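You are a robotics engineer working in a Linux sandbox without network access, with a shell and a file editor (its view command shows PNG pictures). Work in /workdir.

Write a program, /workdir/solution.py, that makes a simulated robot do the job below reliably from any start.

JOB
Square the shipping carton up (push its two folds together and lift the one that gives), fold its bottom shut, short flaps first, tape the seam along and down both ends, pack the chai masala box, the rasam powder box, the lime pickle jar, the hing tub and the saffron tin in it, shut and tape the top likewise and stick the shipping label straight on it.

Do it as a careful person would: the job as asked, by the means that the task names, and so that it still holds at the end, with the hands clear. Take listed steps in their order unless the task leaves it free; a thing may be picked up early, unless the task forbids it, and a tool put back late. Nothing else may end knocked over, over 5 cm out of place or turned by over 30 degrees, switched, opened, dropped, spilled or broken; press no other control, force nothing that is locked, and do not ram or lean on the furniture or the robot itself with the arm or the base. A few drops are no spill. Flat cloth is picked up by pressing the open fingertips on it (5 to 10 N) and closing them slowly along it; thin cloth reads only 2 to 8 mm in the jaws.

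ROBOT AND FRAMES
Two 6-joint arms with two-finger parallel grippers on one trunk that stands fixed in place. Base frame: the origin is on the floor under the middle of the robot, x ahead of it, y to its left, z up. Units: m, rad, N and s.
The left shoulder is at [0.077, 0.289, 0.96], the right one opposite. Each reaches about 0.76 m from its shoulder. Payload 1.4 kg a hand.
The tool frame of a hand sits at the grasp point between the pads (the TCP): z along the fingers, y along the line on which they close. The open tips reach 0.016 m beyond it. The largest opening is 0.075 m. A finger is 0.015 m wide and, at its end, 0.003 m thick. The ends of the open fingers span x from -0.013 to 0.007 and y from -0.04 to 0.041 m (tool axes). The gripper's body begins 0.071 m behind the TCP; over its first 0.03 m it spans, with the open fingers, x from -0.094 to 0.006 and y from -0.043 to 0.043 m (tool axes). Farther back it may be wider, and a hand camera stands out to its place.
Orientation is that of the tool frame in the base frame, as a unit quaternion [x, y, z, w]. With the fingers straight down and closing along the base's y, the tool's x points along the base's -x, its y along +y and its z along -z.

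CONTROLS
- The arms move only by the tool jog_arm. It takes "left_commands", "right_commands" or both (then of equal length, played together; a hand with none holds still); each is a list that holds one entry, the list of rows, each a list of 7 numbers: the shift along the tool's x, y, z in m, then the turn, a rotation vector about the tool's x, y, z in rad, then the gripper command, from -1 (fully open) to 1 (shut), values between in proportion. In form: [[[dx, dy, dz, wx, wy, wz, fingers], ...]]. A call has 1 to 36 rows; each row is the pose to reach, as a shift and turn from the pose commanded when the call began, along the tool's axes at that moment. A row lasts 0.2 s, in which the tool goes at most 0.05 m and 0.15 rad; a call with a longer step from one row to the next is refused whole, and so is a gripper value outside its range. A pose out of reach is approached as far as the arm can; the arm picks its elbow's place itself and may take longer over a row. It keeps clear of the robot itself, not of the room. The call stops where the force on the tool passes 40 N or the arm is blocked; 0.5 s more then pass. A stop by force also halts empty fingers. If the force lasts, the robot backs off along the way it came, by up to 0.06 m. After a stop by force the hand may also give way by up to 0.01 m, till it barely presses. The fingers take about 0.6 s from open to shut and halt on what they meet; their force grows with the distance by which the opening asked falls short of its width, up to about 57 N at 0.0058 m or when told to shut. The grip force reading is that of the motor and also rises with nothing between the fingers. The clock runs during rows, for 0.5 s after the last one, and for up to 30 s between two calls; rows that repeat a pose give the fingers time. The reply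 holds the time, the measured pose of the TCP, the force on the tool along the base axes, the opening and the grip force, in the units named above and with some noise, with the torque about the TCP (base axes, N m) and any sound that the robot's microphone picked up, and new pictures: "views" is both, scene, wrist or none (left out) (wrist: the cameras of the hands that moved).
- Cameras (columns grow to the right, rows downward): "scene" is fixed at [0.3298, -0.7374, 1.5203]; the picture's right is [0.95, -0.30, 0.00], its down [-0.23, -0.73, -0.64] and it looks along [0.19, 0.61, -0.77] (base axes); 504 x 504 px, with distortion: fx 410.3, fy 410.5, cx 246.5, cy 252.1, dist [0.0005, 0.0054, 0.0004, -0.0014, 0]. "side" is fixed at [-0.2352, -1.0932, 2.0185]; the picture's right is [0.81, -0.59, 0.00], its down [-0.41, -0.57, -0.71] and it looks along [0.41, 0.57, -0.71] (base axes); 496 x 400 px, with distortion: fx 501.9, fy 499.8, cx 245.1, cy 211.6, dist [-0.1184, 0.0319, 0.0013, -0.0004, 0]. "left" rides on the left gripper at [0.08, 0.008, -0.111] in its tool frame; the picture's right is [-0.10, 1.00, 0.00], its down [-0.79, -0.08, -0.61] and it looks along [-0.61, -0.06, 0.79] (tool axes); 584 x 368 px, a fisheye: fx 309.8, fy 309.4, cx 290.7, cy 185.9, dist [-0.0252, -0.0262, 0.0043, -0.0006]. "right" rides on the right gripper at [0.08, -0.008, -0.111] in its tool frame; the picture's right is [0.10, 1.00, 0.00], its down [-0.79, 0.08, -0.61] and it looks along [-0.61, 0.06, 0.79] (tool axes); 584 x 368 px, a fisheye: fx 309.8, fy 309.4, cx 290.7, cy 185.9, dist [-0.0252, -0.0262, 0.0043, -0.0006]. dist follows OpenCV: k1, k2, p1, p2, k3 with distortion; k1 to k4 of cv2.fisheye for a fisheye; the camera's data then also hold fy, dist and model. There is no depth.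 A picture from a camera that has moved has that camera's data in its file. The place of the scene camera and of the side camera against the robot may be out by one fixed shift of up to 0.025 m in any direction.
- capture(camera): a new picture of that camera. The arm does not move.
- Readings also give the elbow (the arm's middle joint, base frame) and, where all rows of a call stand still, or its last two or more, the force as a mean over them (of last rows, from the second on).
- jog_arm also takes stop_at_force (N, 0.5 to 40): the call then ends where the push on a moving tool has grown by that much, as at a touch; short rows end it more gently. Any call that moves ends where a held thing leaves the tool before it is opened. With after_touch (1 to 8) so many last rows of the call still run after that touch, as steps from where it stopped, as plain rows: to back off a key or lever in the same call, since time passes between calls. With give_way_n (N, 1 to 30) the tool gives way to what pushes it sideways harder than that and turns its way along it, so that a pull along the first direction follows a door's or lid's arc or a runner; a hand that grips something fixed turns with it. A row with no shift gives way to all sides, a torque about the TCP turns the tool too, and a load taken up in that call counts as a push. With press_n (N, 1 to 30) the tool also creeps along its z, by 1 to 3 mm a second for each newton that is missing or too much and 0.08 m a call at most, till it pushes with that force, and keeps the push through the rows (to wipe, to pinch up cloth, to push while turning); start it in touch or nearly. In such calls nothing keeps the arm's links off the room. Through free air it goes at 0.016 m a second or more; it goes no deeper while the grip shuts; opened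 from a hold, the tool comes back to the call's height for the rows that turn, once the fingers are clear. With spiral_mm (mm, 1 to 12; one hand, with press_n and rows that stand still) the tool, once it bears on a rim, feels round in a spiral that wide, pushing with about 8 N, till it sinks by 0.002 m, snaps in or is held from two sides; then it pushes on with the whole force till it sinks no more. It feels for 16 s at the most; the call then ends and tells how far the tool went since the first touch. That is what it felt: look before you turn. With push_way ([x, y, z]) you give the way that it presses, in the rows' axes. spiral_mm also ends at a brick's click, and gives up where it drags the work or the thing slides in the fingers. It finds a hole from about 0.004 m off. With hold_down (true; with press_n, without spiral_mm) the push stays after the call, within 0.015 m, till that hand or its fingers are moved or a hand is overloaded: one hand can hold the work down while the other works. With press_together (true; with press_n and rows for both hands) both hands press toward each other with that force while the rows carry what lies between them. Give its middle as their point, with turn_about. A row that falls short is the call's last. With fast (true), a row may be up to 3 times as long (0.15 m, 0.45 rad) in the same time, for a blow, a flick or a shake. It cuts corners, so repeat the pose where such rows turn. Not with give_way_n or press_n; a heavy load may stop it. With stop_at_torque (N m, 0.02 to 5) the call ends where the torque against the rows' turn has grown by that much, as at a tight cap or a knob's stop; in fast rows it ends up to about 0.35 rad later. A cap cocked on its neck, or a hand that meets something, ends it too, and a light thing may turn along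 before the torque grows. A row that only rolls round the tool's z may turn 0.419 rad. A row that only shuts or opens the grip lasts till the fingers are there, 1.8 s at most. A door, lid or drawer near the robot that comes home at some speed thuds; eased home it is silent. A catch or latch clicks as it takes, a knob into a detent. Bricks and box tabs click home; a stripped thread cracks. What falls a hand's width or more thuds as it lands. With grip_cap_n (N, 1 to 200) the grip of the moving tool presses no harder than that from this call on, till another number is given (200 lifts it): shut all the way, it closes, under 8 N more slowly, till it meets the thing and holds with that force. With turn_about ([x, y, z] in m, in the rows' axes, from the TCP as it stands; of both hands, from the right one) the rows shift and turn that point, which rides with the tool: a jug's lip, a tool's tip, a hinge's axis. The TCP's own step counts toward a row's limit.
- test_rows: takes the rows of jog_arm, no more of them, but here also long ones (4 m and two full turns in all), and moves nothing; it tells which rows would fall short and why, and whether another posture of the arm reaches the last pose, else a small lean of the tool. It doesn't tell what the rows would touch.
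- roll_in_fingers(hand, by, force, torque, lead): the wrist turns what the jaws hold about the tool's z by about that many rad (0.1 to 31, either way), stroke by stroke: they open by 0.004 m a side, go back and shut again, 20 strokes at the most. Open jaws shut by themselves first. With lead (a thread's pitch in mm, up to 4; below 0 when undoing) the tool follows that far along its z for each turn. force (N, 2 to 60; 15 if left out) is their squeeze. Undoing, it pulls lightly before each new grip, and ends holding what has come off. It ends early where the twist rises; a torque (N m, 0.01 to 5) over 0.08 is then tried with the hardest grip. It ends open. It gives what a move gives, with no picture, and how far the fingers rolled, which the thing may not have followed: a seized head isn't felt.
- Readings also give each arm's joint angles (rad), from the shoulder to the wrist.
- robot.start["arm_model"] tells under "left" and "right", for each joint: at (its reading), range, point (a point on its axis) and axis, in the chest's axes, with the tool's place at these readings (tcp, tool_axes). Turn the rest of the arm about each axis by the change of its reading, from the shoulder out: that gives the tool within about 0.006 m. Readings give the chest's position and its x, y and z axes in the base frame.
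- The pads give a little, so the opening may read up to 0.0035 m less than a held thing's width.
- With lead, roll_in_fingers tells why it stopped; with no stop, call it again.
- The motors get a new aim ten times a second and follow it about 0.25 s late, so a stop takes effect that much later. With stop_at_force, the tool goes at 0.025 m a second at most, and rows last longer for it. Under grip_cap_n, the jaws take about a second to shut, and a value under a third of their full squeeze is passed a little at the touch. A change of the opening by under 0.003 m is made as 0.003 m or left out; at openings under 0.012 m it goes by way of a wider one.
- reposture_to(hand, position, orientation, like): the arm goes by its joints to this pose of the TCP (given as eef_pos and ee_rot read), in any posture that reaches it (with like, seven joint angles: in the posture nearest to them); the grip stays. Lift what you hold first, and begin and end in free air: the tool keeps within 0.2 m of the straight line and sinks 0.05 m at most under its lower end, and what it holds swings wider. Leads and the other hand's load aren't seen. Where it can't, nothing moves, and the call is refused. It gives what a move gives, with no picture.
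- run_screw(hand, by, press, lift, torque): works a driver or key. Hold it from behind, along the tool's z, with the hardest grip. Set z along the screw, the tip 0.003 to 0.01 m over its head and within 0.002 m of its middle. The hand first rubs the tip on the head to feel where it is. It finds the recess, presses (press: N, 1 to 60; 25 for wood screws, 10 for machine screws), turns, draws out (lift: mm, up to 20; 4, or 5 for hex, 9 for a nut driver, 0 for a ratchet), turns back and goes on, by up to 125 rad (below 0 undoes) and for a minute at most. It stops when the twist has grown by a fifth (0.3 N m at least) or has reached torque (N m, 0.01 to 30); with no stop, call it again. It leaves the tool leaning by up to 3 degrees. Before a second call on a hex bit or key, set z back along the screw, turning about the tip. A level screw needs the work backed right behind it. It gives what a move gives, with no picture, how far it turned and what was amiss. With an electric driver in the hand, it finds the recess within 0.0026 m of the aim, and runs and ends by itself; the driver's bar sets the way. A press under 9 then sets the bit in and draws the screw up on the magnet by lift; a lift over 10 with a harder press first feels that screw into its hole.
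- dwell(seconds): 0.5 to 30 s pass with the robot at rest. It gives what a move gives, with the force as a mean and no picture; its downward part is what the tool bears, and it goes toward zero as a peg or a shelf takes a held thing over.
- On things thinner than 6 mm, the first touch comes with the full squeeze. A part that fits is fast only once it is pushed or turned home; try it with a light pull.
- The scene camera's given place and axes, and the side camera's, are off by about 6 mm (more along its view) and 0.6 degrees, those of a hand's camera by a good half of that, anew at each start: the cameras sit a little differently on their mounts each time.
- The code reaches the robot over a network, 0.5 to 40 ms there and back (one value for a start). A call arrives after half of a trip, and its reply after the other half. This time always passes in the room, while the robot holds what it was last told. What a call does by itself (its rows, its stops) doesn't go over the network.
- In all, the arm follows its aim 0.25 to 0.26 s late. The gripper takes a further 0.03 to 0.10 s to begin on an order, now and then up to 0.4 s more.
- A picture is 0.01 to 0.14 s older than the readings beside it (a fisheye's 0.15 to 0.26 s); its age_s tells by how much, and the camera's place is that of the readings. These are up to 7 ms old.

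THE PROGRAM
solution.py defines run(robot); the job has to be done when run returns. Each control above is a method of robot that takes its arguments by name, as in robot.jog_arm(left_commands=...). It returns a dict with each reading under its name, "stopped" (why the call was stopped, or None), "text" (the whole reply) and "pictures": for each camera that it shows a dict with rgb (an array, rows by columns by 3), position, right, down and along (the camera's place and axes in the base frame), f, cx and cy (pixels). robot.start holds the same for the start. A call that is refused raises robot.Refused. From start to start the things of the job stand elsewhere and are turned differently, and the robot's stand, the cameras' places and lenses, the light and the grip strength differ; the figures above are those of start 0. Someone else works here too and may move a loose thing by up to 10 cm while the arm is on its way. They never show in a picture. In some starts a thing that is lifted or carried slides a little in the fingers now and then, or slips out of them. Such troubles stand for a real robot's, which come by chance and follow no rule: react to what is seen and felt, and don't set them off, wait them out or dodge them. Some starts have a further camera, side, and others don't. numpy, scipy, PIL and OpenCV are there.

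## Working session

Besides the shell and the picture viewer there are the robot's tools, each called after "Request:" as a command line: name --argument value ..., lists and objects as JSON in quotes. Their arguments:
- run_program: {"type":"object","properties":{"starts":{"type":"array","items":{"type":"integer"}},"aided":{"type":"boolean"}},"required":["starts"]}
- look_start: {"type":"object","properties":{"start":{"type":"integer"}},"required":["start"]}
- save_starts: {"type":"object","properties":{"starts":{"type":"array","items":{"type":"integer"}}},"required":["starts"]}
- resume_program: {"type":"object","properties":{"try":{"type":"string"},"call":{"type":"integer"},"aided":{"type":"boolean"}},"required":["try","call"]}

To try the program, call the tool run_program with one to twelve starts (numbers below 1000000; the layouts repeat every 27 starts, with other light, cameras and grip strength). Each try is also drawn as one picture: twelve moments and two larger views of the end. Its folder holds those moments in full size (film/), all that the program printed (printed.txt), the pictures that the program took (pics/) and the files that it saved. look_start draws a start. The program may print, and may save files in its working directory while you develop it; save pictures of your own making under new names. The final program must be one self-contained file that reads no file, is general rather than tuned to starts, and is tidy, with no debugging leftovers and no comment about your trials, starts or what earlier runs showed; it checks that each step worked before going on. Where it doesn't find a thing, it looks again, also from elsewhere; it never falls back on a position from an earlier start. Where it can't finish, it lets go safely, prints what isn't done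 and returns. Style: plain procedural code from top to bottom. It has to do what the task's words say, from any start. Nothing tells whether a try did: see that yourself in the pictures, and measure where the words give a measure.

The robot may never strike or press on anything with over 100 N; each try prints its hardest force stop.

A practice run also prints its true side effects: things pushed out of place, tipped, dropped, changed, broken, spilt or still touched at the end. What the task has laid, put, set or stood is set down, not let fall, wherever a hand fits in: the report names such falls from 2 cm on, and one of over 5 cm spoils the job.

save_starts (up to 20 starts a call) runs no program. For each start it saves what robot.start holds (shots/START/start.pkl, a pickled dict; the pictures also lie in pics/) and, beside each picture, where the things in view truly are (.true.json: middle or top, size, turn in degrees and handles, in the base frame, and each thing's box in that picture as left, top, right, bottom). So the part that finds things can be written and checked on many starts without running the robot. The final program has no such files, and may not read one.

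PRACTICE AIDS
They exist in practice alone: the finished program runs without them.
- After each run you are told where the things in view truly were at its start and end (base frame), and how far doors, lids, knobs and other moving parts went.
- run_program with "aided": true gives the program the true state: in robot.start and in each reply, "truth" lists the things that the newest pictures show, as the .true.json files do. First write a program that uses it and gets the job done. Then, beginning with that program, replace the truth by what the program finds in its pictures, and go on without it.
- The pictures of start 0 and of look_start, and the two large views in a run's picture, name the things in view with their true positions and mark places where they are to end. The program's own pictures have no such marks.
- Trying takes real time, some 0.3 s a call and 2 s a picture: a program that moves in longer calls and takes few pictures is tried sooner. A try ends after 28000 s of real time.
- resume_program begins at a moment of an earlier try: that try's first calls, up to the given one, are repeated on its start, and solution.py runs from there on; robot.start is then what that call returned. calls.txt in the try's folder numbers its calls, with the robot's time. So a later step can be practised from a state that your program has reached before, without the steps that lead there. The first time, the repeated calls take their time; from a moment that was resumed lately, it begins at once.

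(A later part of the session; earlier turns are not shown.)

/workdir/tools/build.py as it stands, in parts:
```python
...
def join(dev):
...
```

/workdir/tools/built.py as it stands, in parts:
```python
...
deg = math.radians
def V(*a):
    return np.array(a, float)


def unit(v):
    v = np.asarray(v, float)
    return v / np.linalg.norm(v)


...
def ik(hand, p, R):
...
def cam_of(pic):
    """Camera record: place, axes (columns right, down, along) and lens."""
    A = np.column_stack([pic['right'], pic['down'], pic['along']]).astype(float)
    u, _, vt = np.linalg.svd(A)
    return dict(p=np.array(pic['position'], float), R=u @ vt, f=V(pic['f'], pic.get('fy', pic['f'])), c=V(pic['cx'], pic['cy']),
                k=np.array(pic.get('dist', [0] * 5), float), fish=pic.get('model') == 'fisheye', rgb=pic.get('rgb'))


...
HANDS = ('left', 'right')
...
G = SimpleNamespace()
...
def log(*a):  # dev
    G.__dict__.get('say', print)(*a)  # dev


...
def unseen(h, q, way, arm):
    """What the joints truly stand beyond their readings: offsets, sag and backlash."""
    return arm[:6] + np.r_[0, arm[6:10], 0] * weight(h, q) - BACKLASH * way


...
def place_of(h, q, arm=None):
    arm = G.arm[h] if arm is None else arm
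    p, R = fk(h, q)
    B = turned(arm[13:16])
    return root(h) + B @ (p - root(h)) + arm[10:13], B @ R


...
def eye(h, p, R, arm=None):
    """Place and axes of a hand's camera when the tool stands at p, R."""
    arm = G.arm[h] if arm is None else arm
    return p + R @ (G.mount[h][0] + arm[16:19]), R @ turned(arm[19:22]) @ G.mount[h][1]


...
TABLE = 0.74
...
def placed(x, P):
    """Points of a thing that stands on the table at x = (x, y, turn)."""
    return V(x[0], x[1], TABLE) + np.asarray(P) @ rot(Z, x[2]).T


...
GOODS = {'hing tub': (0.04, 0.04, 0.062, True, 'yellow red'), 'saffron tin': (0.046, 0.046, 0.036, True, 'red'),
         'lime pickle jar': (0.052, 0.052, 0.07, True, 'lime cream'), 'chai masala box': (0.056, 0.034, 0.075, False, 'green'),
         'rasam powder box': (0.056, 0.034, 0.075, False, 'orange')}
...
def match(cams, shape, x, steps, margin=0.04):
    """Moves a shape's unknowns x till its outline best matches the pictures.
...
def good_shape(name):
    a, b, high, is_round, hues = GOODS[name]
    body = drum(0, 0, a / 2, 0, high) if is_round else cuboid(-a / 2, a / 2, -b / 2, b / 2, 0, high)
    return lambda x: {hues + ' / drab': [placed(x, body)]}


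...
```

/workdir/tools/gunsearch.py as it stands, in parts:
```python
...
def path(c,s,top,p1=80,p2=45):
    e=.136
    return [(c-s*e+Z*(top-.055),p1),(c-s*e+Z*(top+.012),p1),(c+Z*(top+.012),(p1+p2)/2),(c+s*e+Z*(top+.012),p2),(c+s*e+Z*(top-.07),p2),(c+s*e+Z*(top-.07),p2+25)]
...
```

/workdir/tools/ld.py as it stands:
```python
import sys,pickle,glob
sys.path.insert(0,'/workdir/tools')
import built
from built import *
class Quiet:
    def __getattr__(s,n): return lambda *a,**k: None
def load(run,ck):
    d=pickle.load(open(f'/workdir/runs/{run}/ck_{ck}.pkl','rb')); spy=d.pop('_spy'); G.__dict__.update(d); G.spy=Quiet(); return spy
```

View /workdir/v/a.png

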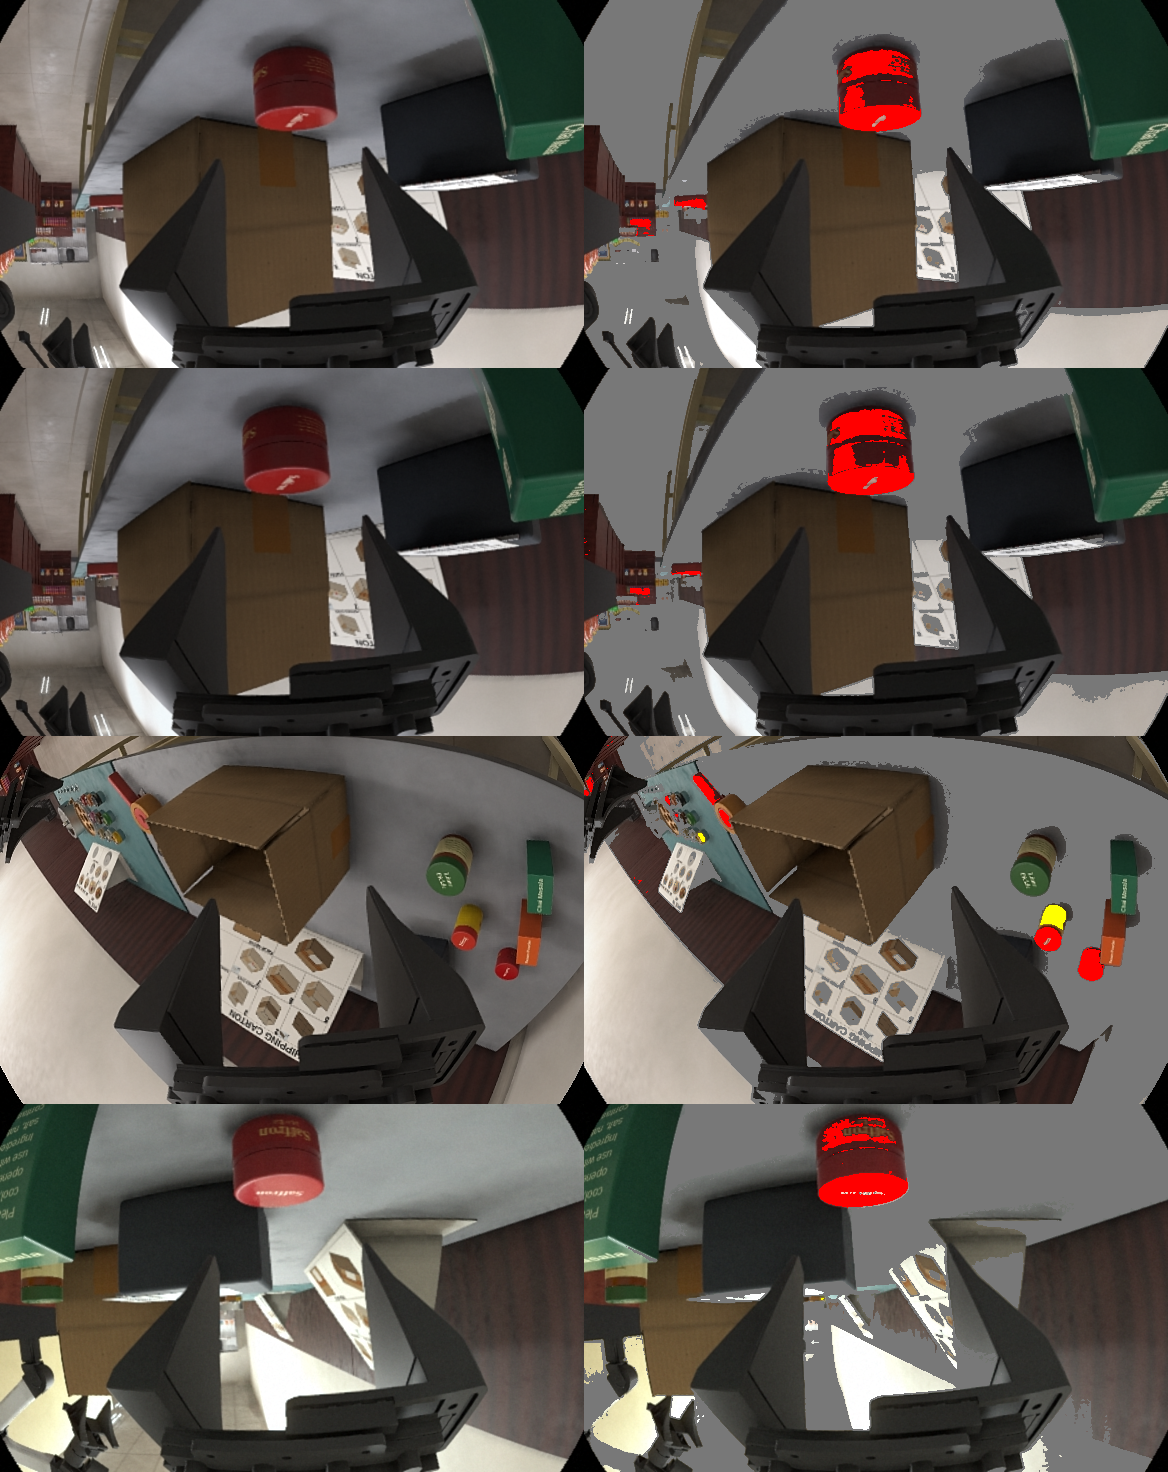

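```bash
cd /workdir; cat > tools/hover.py <<'E'
import sys,cv2,json,re,glob,os; sys.path.insert(0,'/workdir/tools')
from ld import *
G.say=lambda *a:None
def cam_file(f,name):
    j=json.load(open(f[:-4]+'.json')); cam=cam_of(dict(j,rgb=cv2.imread(f)[...,::-1].copy())); cam['name']=name
    if name in HANDS:
        R=cam['R']@G.mount[name][1].T; p=cam['p']-R@G.mount[name][0]; q=ik(name,p,R)[0]; q=q+unseen(name,q,np.zeros(6),G.arm[name])
        cam['tool']=place_of(name,q); cam['p'],cam['R']=eye(name,*cam['tool']); cam['q']=q
    else: cam['p'],cam['R']=G.fixed[name]
    return cam
def cases(run):
    load(run,1); G.say=lambda *a:None; L=open(f'/workdir/runs/{run}/log.txt').read()
    P=[(int(m[1]),m[2],V(*map(float,m[3].split())),V(*map(float,m[4].split())),m[5]) for m in re.finditer(r'\[(\d+) \d+s\]    found ([a-z ]+) \[([^\]]+)\][^\n]*\n\[\d+ \d+s\]      err [a-z ]+ \[([^\]]+)\] (\S*)',L) if int(m[1])>40 and m[2] in GOODS]
    fs=sorted(glob.glob(f'/workdir/runs/{run}/pics/*_left.png'))
    for n,name,x,e,dy in P:
        true=V(*(x[:2]-e/1e3),x[2]-deg(float(dy or 0))); best=None
        for f in fs:
            k=int(os.path.basename(f)[:3])
            if not n-3<=k<=n+60 or not os.path.exists(f'/workdir/runs/{run}/pics/{k+1:03d}_scene.png'): continue
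            j=json.load(open(f[:-4]+'.json')); c=cam_of(j); R=c['R']@G.mount['left'][1].T; p=c['p']-R@G.mount['left'][0]; g=p-unit(Z-R[:,2]/2)*.055
            if np.linalg.norm(g[:2]-x[:2])<.03 and abs(g[2]-TABLE-GOODS[name][2])<.03: best=(f,k)
        if best:
            f,k=best; cams=[cam_file(f,'left')]+[cam_file(f'/workdir/runs/{run}/pics/{k+1+i:03d}_{w}.png',w) for i,w in enumerate(G.watchers)]
            yield name,true,x,cams
if __name__=='__main__':
  res=[]
  for d in sorted(glob.glob('/workdir/runs/10[34]*')):
    for name,true,x,cams in cases(os.path.basename(d)):
        sh=good_shape(name); ray=unit((placed(true,Z*0)-cams[0]['p'])*(1,1,0)); side=np.cross(Z,ray); out=[]; row=[]
        def shape(y): return {k:[l+Z*y[3] for l in v] for k,v in sh(y).items()}
        for cs,sz in ((cams,0),(cams,.004),(cams[:1],0),(cams[:1],.004)):
            y,pure,full=match(cs,shape,(*(true+V(.003,-.003,0)),0),(.008,.008,0 if GOODS[name][3] else .16,sz),.02); e=V(*(y-(*true,0))[:2],0)
            out.append(f'{e@ray*1e3:4.0f} {e@side*1e3:3.0f} z{y[3]*1e3:3.0f}'); row.append((e@ray,e@side))
        res.append(row); print(d[-11:],name[:5],f'tilt {math.degrees(math.acos(-cams[0]["tool"][1][2,2])):.0f} run {V(*(x-true)[:2],0)@ray*1e3:3.0f} |',' | '.join(out))
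  res=np.array(res)*1e3; print(res.mean(0).round(1),np.sqrt((res**2).mean(0)).round(1))
E
timeout 550 python3 tools/hover.py
```

```text
103_start11 chai  tilt 10 run   5 |    6  -2 z  0 |    5  -2 z  2 |    7  -2 z  0 |   10  -2 z -4
103_start11 rasam tilt 21 run   5 |    6  -4 z  0 |    5  -4 z  3 |    7  -4 z  0 |    6  -4 z  3
103_start11 saffr tilt 48 run -11 |  -14  -6 z  0 |   -1  -5 z -8 |  -14  -6 z  0 |    1  -5 z -9
103_start11 hing  tilt 49 run  10 |    9   6 z  0 |    7   5 z  3 |   11   6 z  0 |   10   6 z  2
103_start11 lime  tilt 35 run  -1 |   -1  -2 z  0 |    2  -2 z -2 |   -1  -2 z  0 |    3  -2 z -3
103_start11 chai  tilt 18 run   3 |    5  -2 z  0 |    7  -2 z -2 |    6  -2 z  0 |   10  -2 z -4
103_start11 rasam tilt 13 run  -4 |   -4  -7 z  0 |   -3  -7 z -2 |   -4  -7 z  0 |   -3  -7 z -3
103_start19 lime  tilt 10 run   6 |    6   0 z  0 |    5  -0 z  2 |    7   0 z  0 |    7   0 z -1
103_start19 hing  tilt 50 run  -0 |   -0  -0 z  0 |   -0  -1 z  2 |   -1  -0 z  0 |   -2  -0 z  1
103_start19 saffr tilt 50 run  -5 |   -4  -4 z  0 |    4  -5 z -3 |   -4  -4 z  0 |    4  -5 z -3
103_start19 hing  tilt 49 run  -2 |   -0   2 z  0 |    2   2 z -1 |   -0   2 z  0 |    2   2 z -1
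103_start19 lime  tilt 34 run   9 |    9  -1 z  0 |    9  -1 z  0 |   10  -1 z  0 |   11  -1 z -1
103_start19 chai  tilt 18 run   3 |    4   2 z  0 |    8   1 z -4 |    4   1 z  0 |    8   2 z -4
103_start19 rasam tilt 13 run   3 |    2   8 z  0 |    4   8 z -4 |    2   8 z  0 |    6   8 z -5
103_start23 saffr tilt 20 run   3 |    1  -5 z  0 |    1  -5 z -0 |    1  -5 z  0 |    1  -5 z  0
103_start23 lime  tilt 20 run   0 |   -0  -3 z  0 |    1  -3 z -4 |   -2  -3 z  0 |    1  -3 z -4
103_start23 saffr tilt 48 run   0 |   -7  -5 z  0 |  -63 -11 z 23 |   -7  -5 z  0 |  -63 -11 z 23
103_start23 hing  tilt 49 run   1 |   -1   1 z  0 |   -1   1 z -0 |   -3   1 z  0 |   -4   1 z  1
103_start23 lime  tilt 26 run  -1 |   -1  -3 z  0 |   -2  -3 z  1 |   -2  -3 z  0 |   -4  -3 z  2
103_start23 chai  tilt 13 run  -2 |   -2  -1 z  0 |   -0  -1 z -2 |   -2  -1 z  0 |   -1  -1 z -2
103_start23 rasam tilt 7 run   1 |   -2  -2 z  0 |   -3  -2 z  2 |   -2  -2 z  0 |   -3  -2 z  2
/103_start7 chai  tilt 20 run   4 |    4  -5 z  0 |    2  -5 z  3 |    5  -5 z  0 |    9  -5 z -4
/103_start7 hing  tilt 49 run   5 |    4  -1 z  0 |    5  -1 z -1 |    4  -1 z  0 |    6  -1 z -1
/103_start7 lime  tilt 30 run   1 |   -0   0 z  0 |   -3   0 z  3 |   -0   0 z  0 |   -3   0 z  3
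/103_start7 chai  tilt 18 run  -4 |   -5  -1 z  0 |    2  -1 z -8 |   -5  -1 z  0 |    4  -1 z -9
/103_start7 rasam tilt 18 run   7 |    7   2 z  0 |    7   2 z  0 |    8   2 z  0 |    9   2 z -2
104_start39 hing  tilt 20 run   4 |    2   5 z  0 |    2   4 z  1 |    3   5 z  0 |    4   5 z -1
104_start39 saffr tilt 48 run  11 |    5   3 z  0 |    1   2 z  1 |    6   3 z  0 |    3   3 z  1
104_start39 hing  tilt 49 run   1 |   -1  -7 z  0 |   -4  -7 z  2 |   -0  -7 z  0 |   -3  -7 z  1
104_start39 lime  tilt 29 run   0 |   -3  -3 z  0 |   -1  -3 z -2 |   -3  -3 z  0 |   -0  -3 z -2
104_start39 chai  tilt 9 run   4 |    4  -2 z  0 |    4  -2 z  0 |    5  -2 z  0 |    5  -2 z  0
104_start39 rasam tilt 13 run   3 |    2  -2 z  0 |    2  -2 z  1 |    3  -3 z  0 |    3  -3 z -0
104_start43 saffr tilt 49 run   8 |    6   6 z  0 |    5   6 z  0 |    6   6 z  0 |    6   6 z -0
104_start43 hing  tilt 49 run   1 |    1  -3 z  0 |    0  -3 z  4 |    0  -3 z  0 |    0  -3 z  2
104_start43 lime  tilt 30 run   4 |    3  -0 z  0 |    5  -0 z -2 |    3  -0 z  0 |    7  -0 z -3
104_start43 chai  tilt 14 run  -4 |   -1  -2 z  0 |   -0  -2 z -2 |   -2  -2 z  0 |    3  -2 z -5
104_start43 rasam tilt 13 run  -0 |    0   2 z  0 |    3   2 z -4 |   -0   2 z  0 |    5   2 z -7
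104_start51 hing  tilt 20 run   2 |    0  -3 z  0 |   -0  -3 z  1 |    1  -3 z  0 |    1  -3 z -1
104_start51 saffr tilt 40 run  -1 |   -4  -3 z  0 |   -1  -3 z -1 |   -4  -3 z  0 |   -0  -3 z -2
104_start51 saffr tilt 49 run  17 |   15  -1 z  0 |    4  -1 z  3 |   16  -1 z  0 |   10  -1 z  2
104_start51 hing  tilt 49 run   6 |    4   5 z  0 |   -3   5 z  4 |    8   6 z  0 |   -2   5 z  5
104_start51 lime  tilt 30 run  -0 |   -1  -5 z  0 |   -0  -5 z -1 |   -1  -5 z  0 |    4  -6 z -3
104_start51 chai  tilt 8 run   1 |    2   1 z  0 |    2   1 z -0 |    2   1 z  0 |    7   1 z -6
104_start51 rasam tilt 13 run  -1 |   -1  -3 z  0 |   -1  -3 z  0 |   -1  -4 z  0 |    0  -4 z -1
104_start64 chai  tilt 21 run  -1 |   -1   5 z  0 |    2   6 z -3 |   -0   6 z  0 |    5   6 z -6
104_start64 hing  tilt 49 run  10 |   12  10 z  0 |    7  10 z  4 |   13  10 z  0 |    8  10 z  5
104_start64 lime  tilt 33 run   3 |    2   2 z  0 |   -1   2 z  2 |    2   2 z  0 |   -1   2 z  3
104_start64 chai  tilt 13 run   4 |    3  -3 z  0 |    6  -4 z -4 |    3  -3 z  0 |    8  -4 z -6
104_start64 rasam tilt 13 run   4 |    5   1 z  0 |    6   1 z -2 |    5   1 z  0 |    9   1 z -5
[[ 1.6 -0.7]
 [ 0.8 -0.8]
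 [ 1.8 -0.6]
 [ 2.2 -0.8]] [[ 5.1  3.8]
 [ 9.8  4. ]
 [ 5.6  3.9]
 [10.5  4.1]]
```

```bash
cd /workdir; grep -n "placed(" src/*.py | grep -v "^src/things\|^src/handling\|^src/scene" | cut -c1-170; grep -n "dwell\|swing(\|resync(" src/*.py | cut -c1-140; cat src/calib.py | sed -n 1,69p
```

```text
src/carton.py:138:        return {CARDBOARD: [placed(x, cuboid(a * 0.135, (a + 1) * 0.135, b * 0.1025, (b + 1) * 0.1025, 0.002, 0.012)) for a in (-1, 0) for b in (-2, -1,
src/erect.py:12:    return (*tip(placed(x, V(off, s * (half + 0.003 + gap), up)), R), 1.0, -s * squeeze * A @ Y)
src/erect.py:40:    return placed(x, [(a, b, 0.02) for a in np.linspace(-0.136, 0.136, 9) for b in np.linspace(-0.205, 0.205, 13)])
src/erect.py:111:        return {'left': (*tip(placed(x, left + V(0, 0.003 + gap, up - 0.004)), L), 1.0, push - Z * down),
src/erect.py:112:                'right': (placed(x, right + V(0, -gap, up)) - R @ V(0, 0.002 + min(past / 4, 0.02), 0.016 - past), R, 1.0, -push - Z * press)}
src/erect.py:121:    leaning = placed(x, [(a, 0.2 + up, up) for a in np.linspace(-0.136, 0.136, 9) for up in (0.03, 0.06, 0.09)])
src/erect.py:159:    note_lying(V(*placed(x, V(0, 0.095, 0))[:2], x[2], 0))
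src/erect.py:181:        guess = V(*placed(x, V(0, 0.075, 0))[:2], x[2], deg(-12))
src/erect.py:198:    pivot, high = placed(x, V(0.133, WIDE / 2 * math.sin(x[3]), 0.005)), WIDE * math.cos(x[3]) - 0.002
src/pack.py:87:            return tip(placed(x, V(-0.037 - 0.008 * abs(math.sin(deg(way[0]))) - back, 0, 0.075 + up)), lean(math.degrees(x[2]) + way[0], *way[1:]), grip)
src/vision.py:34:def placed(x, P):
src/calib.py:19:        swing(ASIDE)
src/calib.py:46:            swing({h: (V(*SURVEY[h][i][:3]), lean(*SURVEY[h][i][3:])) for h in HANDS}, grip=1.0, hold=2, views='wrist')
src/calib.py:49:        swing(ASIDE)
src/motion.py:41:        resync(h)
src/motion.py:104:def resync(h):
src/motion.py:222:                resync(h)
src/motion.py:233:                resync(h)
src/motion.py:289:def swing(goals, grip=None, rate=0.11, hold=0, **kw):
from vision import *

# Poses (place, heading, tilt, roll) from which the hands look at the flat carton to calibrate the arms.
SURVEY = {'left': [(0.55, 0.1, 0.91, -20, 20, 30), (0.28, 0.12, 0.92, -30, 0, 90), (0.33, 0.17, 0.91, -110, 50, -10),
                   (0.55, 0.08, 0.99, -60, 70, 80), (0.42, 0.1, 0.94, -20, 70, 70), (0.47, 0.08, 0.92, -10, 60, 60),
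                   (0.29, 0.03, 1.0, -90, 60, -70), (0.39, 0.16, 0.94, -100, 50, -110), (0.41, 0.08, 0.94, -110, 10, -120)],
          'right': [(0.33, -0.19, 0.91, -120, 10, -90), (0.46, -0.19, 1.06, 30, 50, 110), (0.31, -0.54, 0.91, 100, 10, 110),
                    (0.5, -0.44, 0.91, 60, 50, 10), (0.33, -0.35, 0.91, 70, 50, 10), (0.29, -0.4, 0.98, 40, 0, -40),
                    (0.58, -0.31, 1.07, -20, 30, -110), (0.41, -0.39, 0.91, 10, 60, -60), (0.39, -0.39, 0.92, -30, 40, -70)]}
ASIDE = {'left': (V(0.3, 0.2, 1.0), lean(-20, 25)), 'right': (V(0.2, -0.2, 1.0), lean(30, 15))}


def locate_flat():
    """The flat carton as the fixed camera sees it; where it does not, it looks again with the hands drawn back."""
    for _ in range(3):
        flat = find_flat([snap('scene')])
        if flat is not None:
            return flat
        swing(ASIDE)
    raise Trouble('the flat carton is not to be seen')


def place_fixed(name, flat):
    """Corrects a fixed camera's place by its view of the flat carton."""
    cam = snap(name)
    seen = sight_flat(cam, flat)
    if seen:
        A, c = rot(Z, flat[2]), V(*flat[:2], TABLE)
        gap = np.r_[seen[0] - A.T @ (cam['p'] - c), rotvec(seen[1] @ cam['R'].T @ A)]
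        W = seen[2].T @ seen[2]
        x = np.linalg.solve(W + np.diag(V(.015, .015, .015, .008, .008, .008) ** -2), W @ gap)
        log('   fixed', name, (A @ x[:3] * 1000).round(), np.degrees(x[3:]).round(1))  # dev
        if np.linalg.norm(x[:3]) < 0.055:
            G.fixed[name] = (cam['p'] + A @ x[:3], turned(A @ x[3:]) @ cam['R'])


def calibrate():
    """Calibrates arms and cameras on the flat carton; returns the carton's place."""
    for name in G.r['pictures']:
        learn_cast(view(name))
    G.watchers = [name for name in G.r['pictures'] if name not in HANDS]
    flat = locate_flat()
    for _ in range(3):
        shots, before = [], flat
        for i in range(len(SURVEY['left'])):
            swing({h: (V(*SURVEY[h][i][:3]), lean(*SURVEY[h][i][3:])) for h in HANDS}, grip=1.0, hold=2, views='wrist')
            shots += [view(h) for h in HANDS]
        G.empty = {h: G.r[h + '_grasp_force'] for h in HANDS}
        swing(ASIDE)
        flat = locate_flat()
        log('   flat again', before, flat)  # dev
        if np.linalg.norm((flat - before)[:2]) < 0.018 and abs(math.cos(flat[2] - before[2])) > 0.995:
            break
    for _ in range(2):
        for s in shots:
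            s['seen'] = sight_flat(s, flat)
        log('   slots', sum(slot_side(s) for s in shots if s['seen']))  # dev
        if sum(slot_side(s) for s in shots if s['seen']) > 0:
            break
        flat[2] += math.pi
    own = {h: [s for s in shots if s['name'] == h] for h in HANDS}
    flat, rms = adjust(shots, {h: (own[h][0], finger_tip(own[h])) for h in HANDS}, flat)
    log('calibrated', flat, rms, [sum(s['seen'] is not None for s in own[h]) for h in HANDS], G.empty)  # dev
    G.spy.framed(flat)  # dev
    for h in HANDS:
        G.q[h] = joints(h)
    for name in G.watchers:
        place_fixed(name, flat)
    return flat
```

```bash
cd /workdir; ls src tools; wc src/*; cat src/motion.py
```

```text
src:
__pycache__
calib.py
carton.py
erect.py
fold.py
geo.py
handling.py
harness.py
head.txt
job.py
joints.log
motion.py
pack.py
scene.py
seal.py
space.py
things.py
vision.py

tools:
build.py
built.py
crop.py
design.py
drawballs.py
dry.py
earsearch.py
errmodel.py
goods.py
gunsearch.py
hover.py
jl.py
last.sh
ld.py
lg.sh
m.py
mont.py
ortho.py
p.sh
pl.sh
plan.py
plan2.py
pnp.py
pr.sh
recam.py
s1.py
sub.py
t.py
t_hover.py
test_adj.py
test_flat.py
test_things.py
tipsearch.py
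up.py
      0       0       0 src/__pycache__
     69     487    3447 src/calib.py
    148    1168    7504 src/carton.py
    239    1831   12686 src/erect.py
    168    1140    8267 src/fold.py
    108     622    3618 src/geo.py
    273    1639   11972 src/handling.py
     97     546    7163 src/harness.py
      1       9      58 src/head.txt
     87     491    3848 src/job.py
      0       0       0 src/joints.log
    293    1647   11296 src/motion.py
    153    1083    7895 src/pack.py
     73     487    3501 src/scene.py
    252    1724   12238 src/seal.py
    127     984    6102 src/space.py
    196    1741   11050 src/things.py
    223    1611   10835 src/vision.py
   2507   17210  121480 total
from geo import *
import re
from types import SimpleNamespace

HANDS = ('left', 'right')
SIDE = {'left': 1.0, 'right': -1.0}
SLACK = V(0.0063, 0.004, 0.009, 0.014, 0.015, 0.017)
SLACK_BY_LOAD = V(0, 0.019, 0.006, 0.009, 0.018, 0)
STIFF = V(80, 80, 80, 10, 10, 10)
BACKLASH = V(0.003, 0.0015, 0.0005, 0.0015, 0.003, 0.004)
# One arm's unknowns: joint offsets (6), sag (4), shift and turn of its root (6), shift and turn of its camera (6).
ARM_MEAN = np.r_[np.zeros(6), 0.008, 0.0, 0.012, 0.012, np.zeros(12)]
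ARM_SPREAD = np.r_[0.012, 0.015, 0.02, 0.04, 0.04, 0.03, 0.008, 0.015, 0.01, 0.01, [0.008] * 3, [0.01] * 3, [0.003] * 3, [0.007] * 3]


G = SimpleNamespace()


class Trouble(Exception):
    """A step that could not be done."""


class Slipped(Trouble):
    """What a hand carried has left it."""


def log(*a):  # dev
    G.__dict__.get('say', print)(*a)  # dev


def begin(robot):
    G.robot, G.r, G.heard, G.adrift = robot, robot.start, '', set(HANDS)
    G.cmd, G.q, G.way, G.bias, G.grip, G.arm, G.load, G.mount, G.push, G.point, G.held, G.empty = ({} for _ in range(12))
    G.fixed, G.cast, G.level, G.blocks, G.at = ({} for _ in range(5))
    G.box, G.carried, G.home, G.needed = SimpleNamespace(flaps={}), None, None, np.zeros((0, 4))
    for h in HANDS:
        G.arm[h], G.load[h], G.grip[h], G.way[h] = ARM_MEAN.copy(), None, -1.0, np.zeros(6)
        G.point[h], G.held[h] = Z * 0.016, np.zeros((0, 4))
        cam, (p, R) = cam_of(G.r['pictures'][h]), read_pose(h)
        G.mount[h] = (R.T @ (cam['p'] - p), R.T @ cam['R'])
        resync(h)


def read_pose(h):
    return np.array(G.r[h + '_eef_pos'], float), Rot.from_quat(G.r[h + '_ee_rot']).as_matrix()


def weight(h, q):
    """Rough torques of the arm's own weight on its joints."""
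    p, R, J, _ = fk(h, q, True)
    F = -Z * 11.8
    t = J.T @ np.r_[F, np.cross(R @ V(-0.04, 0, -0.12), F)]
    upper, fore = 0.264 * math.sin(q[1]), 0.176 * math.sin(q[1] + q[2] - 0.24)
    return V(0, (t[1] + 19.1 * upper + 12.8 * fore) / 8, (t[2] + 12.8 * fore) / 4, t[3], t[4], 0)


def unseen(h, q, way, arm):
    """What the joints truly stand beyond their readings: offsets, sag and backlash."""
    return arm[:6] + np.r_[0, arm[6:10], 0] * weight(h, q) - BACKLASH * way


def root(h):
    return V(0.06, 0.3 if h == 'left' else -0.3, 0.96)


def place_of(h, q, arm=None):
    arm = G.arm[h] if arm is None else arm
    p, R = fk(h, q)
    B = turned(arm[13:16])
    return root(h) + B @ (p - root(h)) + arm[10:13], B @ R


def solve(h, p, R):
    B = turned(G.arm[h][13:16])
    return ik(h, root(h) + B.T @ (p - G.arm[h][10:13] - root(h)), B.T @ R)


def reach(h, p, R):
    """Joints for a pose; where the elbow or the wrist would be at its end, the hand leans outward about its working point."""
    point, axis = p + R @ G.point[h], rot(Z, deg(heading(h, p))) @ Y
    for tilt in range(21):
        B = rot(axis, -deg(tilt)) @ R
        q = solve(h, point - B @ G.point[h], B)[0]
        if q[2] > 0.5 and q[3] < LIM[3, 1] - 0.1:
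            break
    G.eased = tilt  # dev
    if tilt > 8 and 'say' in vars(G) and time.time() - vars(G).get('told', 0) > 0.5: G.told = time.time(); log('   !! eased', h, tilt, p.round(3))  # dev
    return q


def joints(h):
    q = ik(h, *read_pose(h))[0]
    return q + unseen(h, q, G.way[h], G.arm[h])


def pose(h):
    return place_of(h, joints(h))


def aim(h):
    return place_of(h, G.q[h])


def resync(h):
    G.cmd[h], G.q[h], G.way[h], G.bias[h], G.push[h] = read_pose(h), joints(h), np.zeros(6), np.zeros(6), np.zeros(3)


def unload(h):
    G.load[h], G.point[h], G.held[h] = None, Z * 0.016, np.zeros((0, 4))


def anchor(h):
    """Rows count from the robot's commanded pose; this makes it the one on record. Where that is refused, it is done later."""
    p, R = G.cmd[h]
    try:
        G.r = G.robot.reposture_to(hand=h, position=p.tolist(), orientation=Rot.from_matrix(R).as_quat().tolist(), like=G.r[h + '_joint angles'])
        G.adrift.discard(h)
    except G.robot.Refused:
        G.adrift.add(h)


def eye(h, p, R, arm=None):
    """Place and axes of a hand's camera when the tool stands at p, R."""
    arm = G.arm[h] if arm is None else arm
    return p + R @ (G.mount[h][0] + arm[16:19]), R @ turned(arm[19:22]) @ G.mount[h][1]


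def view(name):
    """The newest picture of a camera, with its calibrated place."""
    cam = cam_of(G.r['pictures'][name])
    if name in HANDS:
        cam['p'], cam['R'] = eye(name, *pose(name))
        cam['q'], cam['way'] = ik(name, *read_pose(name))[0], G.way[name]
    elif name in G.fixed:
        cam['p'], cam['R'] = G.fixed[name]
    cam['name'] = name
    return cam


def lead(h, q, way, push):
    """How far the joints' aims must lead to overcome friction, to bear the load and to push with the fingertips."""
    p, R, J, _ = fk(h, q, True)
    wrench = np.r_[push, np.cross(R @ G.point[h], push)]
    if G.load[h]:
        F = Z * G.load[h][0] * 9.81
        wrench += np.r_[F, np.cross(R @ G.load[h][1], F)]
    torque, own = J.T @ wrench, weight(h, q)
    borne = np.abs(own - torque / V(1, 8, 4, 1, 1, 1))
    return torque / STIFF + (SLACK + SLACK_BY_LOAD * borne) * way - V(0, 0.001, 0.001, 0.002, 0, 0) - V(0, 0.003, 0, 0, 0.01, 0) * own


def lasting(h, p, R, push):
    """A push, lessened where it needs so long a lead that the robot would in time take the arm for blocked."""
    J = fk(h, reach(h, p, R), True)[2]
    give = J.T @ np.r_[push, np.cross(R @ G.point[h], push)] / STIFF
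    return push * 0.115 / max(0.115, np.linalg.norm(J[:3] @ give))


def between(a, b, t):
    return a[0] + (b[0] - a[0]) * t, a[1] @ turned(rotvec(a[1].T @ b[1]) * t)


def span(a, b, step, turn):
    return max(1, math.ceil(np.linalg.norm(b[0] - a[0]) / step - 1e-6), math.ceil(np.linalg.norm(rotvec(a[1].T @ b[1])) / turn - 1e-6))


def go(ways, step=0.035, turn=0.12, **kw):
    """ways: {hand: [(p, R[, grip[, push]]), ...]}; the hands pass their way points together."""
    last = {h: (*aim(h), G.grip[h], G.push[h]) for h in ways}
    track = {h: [] for h in ways}
    for i in range(max(len(w) for w in ways.values())):
        nxt = {}
        for h, w in ways.items():
            e = w[min(i, len(w) - 1)]
            nxt[h] = (*e, *last[h][len(e):])
        n = max(span(last[h], nxt[h], step, turn) for h in ways)
        for h in ways:
            for k in range(1, n + 1):
                q = reach(h, *between(last[h], nxt[h], k / n))
                track[h].append((q, nxt[h][2], last[h][3] + (nxt[h][3] - last[h][3]) * k / n))
        last = nxt
    return drive(track, **kw)


def drive(track, again=2, **kw):
    """Plays tracks of (joints, grip[, push]), with the aims led by the joints' friction and the sag under load.

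    A hard touch stops the robot although the force does not last; the rest of the track is then played again."""
    track = {h: [(*e, G.push[h])[:3] for e in entries] for h, entries in track.items()}
    for h in G.adrift & set(track):
        anchor(h)
    steps, index, prev = [], [], dict(G.cmd)
    way, q0 = dict(G.way), dict(G.q)
    for i in range(len(next(iter(track.values())))):
        now = {}
        for h in track:
            q, g, F = track[h][i]
            way[h] = np.clip(way[h] + (q - q0[h]) / 0.004, -1, 1)
            G.bias[h] = G.bias[h] * np.exp(-np.abs(q - q0[h]) / 0.12 - np.abs(q - q0[h]).max() / 0.5)
            q0[h] = q
            qc = q - unseen(h, q, way[h], G.arm[h]) + G.bias[h] + lead(h, q, way[h], F)
            qc = np.clip(qc, LIM[:, 0] + V(0.01, 0.01, 0.26, 0.01, 0.03, 0.01), LIM[:, 1] - V(0.01, 0.01, 0.01, 0.01, 0.03, 0.01))
            now[h] = (fk(h, qc), g, q, way[h], F)
        n = max(span(prev[h], now[h][0], 0.048, 0.145) for h in track)
        steps += [{h: (between(prev[h], now[h][0], k / n), *now[h][1:]) for h in track} for k in range(1, n + 1)]
        index += [i] * n
        prev = {h: now[h][0] for h in track}
    for i in range(0, len(steps), 36):
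        part, args = steps[i:i + 36], {}
        for h in track:
            p0, R0 = G.cmd[h]
            args[h + '_commands'] = [[[*map(float, R0.T @ (s[h][0][0] - p0)), *map(float, rotvec(R0.T @ s[h][0][1])), float(s[h][1])] for s in part]]
        G.r = G.robot.jog_arm(**args, **kw)
        G.heard += G.r['text']
        ended = re.search(r'(?:stopped in|out of reach[^:]*:) row (\d+)', G.r['text'])
        row = min(len(part), int(ended[1])) - 1 if ended else len(part) - 1
        for h in track:
            G.cmd[h], G.grip[h], G.q[h], G.way[h], G.push[h] = part[row][h]
        if G.r['stopped']:
            why, holding = G.r['text'], {h: [(G.q[h], G.grip[h], G.push[h])] * 2 for h in HANDS if h not in track and G.push[h].any()}
            for h in HANDS:
                resync(h)
                G.adrift.add(h)
            if holding:
                drive(holding, 0)
            for h in re.findall(r'(left|right) hand\): the held thing left', why):
                if G.load[h]:
                    unload(h)
                    raise Slipped(f'something slipped out of the {h} hand')
            return again > 0 and 'passed its limit' in why and drive({h: track[h][index[i + row]:] + track[h][-1:] for h in track}, again - 1, **kw)
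        if ended:
            for h in re.findall(r'(left|right) hand out of reach', G.r['text']):
                resync(h)
                G.adrift.add(h)
            return False
    return True


def together(steps, **kw):
    """Both hands go through steps of {hand: way point}."""
    return go({h: [s[h] for s in steps] for h in HANDS}, **kw)


def settle(*hands, tries=2, tol=0.002):
    """Nudges the joints until the readings agree with the aims."""
    for _ in range(tries):
        track = {}
        for h in hands:
            e = G.q[h] - joints(h)
            a, b = aim(h), pose(h)
            if np.linalg.norm(a[0] - b[0]) < tol and np.abs(e).max() < 0.012:
                continue
            big = np.abs(e) > V(0.0015, 0.0015, 0.002, 0.003, 0.004, 0.008)
            same = big & (np.sign(e) == np.sign(G.way[h]))
            G.bias[h] = np.clip(G.bias[h] + np.where(same, e, 0.5 * e * big), -0.05, 0.05)
            G.way[h] = np.where(big & ~same, np.sign(e), G.way[h])
            track[h] = [(G.q[h], G.grip[h])] * 2
        if not track:
            break
        drive(track)


def fingers(h, g, **kw):
    return drive({h: [(G.q[h], g)] * 2}, **kw)


def fingertip(h):
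    p, R = pose(h)
    return p + R @ G.point[h]


def lag(h):
    return pose(h)[0] - aim(h)[0]


def lean(heading, tilt, roll=0.0):
    """Tool axes: fingers tilted from straight down toward a heading, then rolled (degrees)."""
    return rot(Z, deg(heading)) @ rot(Y, -deg(tilt)) @ DOWN @ rot(Z, deg(roll))


def heading(h, p):
    return math.degrees(math.atan2(p[1] - (0.3 if h == 'left' else -0.3), p[0] - 0.06))


def tip(p, R, *g):
    return (np.asarray(p, float) - R[:, 2] * 0.016, R, *g)


def swing(goals, grip=None, rate=0.11, hold=0, **kw):
    """Goes by the joints to {hand: (p, R)}."""
    end = {h: reach(h, *g[:2]) for h, g in goals.items()}
    n = 1 + int(max(np.abs(end[h] - G.q[h]).max() for h in end) / rate)
    return drive({h: [(G.q[h] + (end[h] - G.q[h]) * min(1, i / n), G.grip[h] if grip is None else grip) for i in range(1, n + hold + 1)] for h in end}, **kw)wc: src/__pycache__: Is a directory
```

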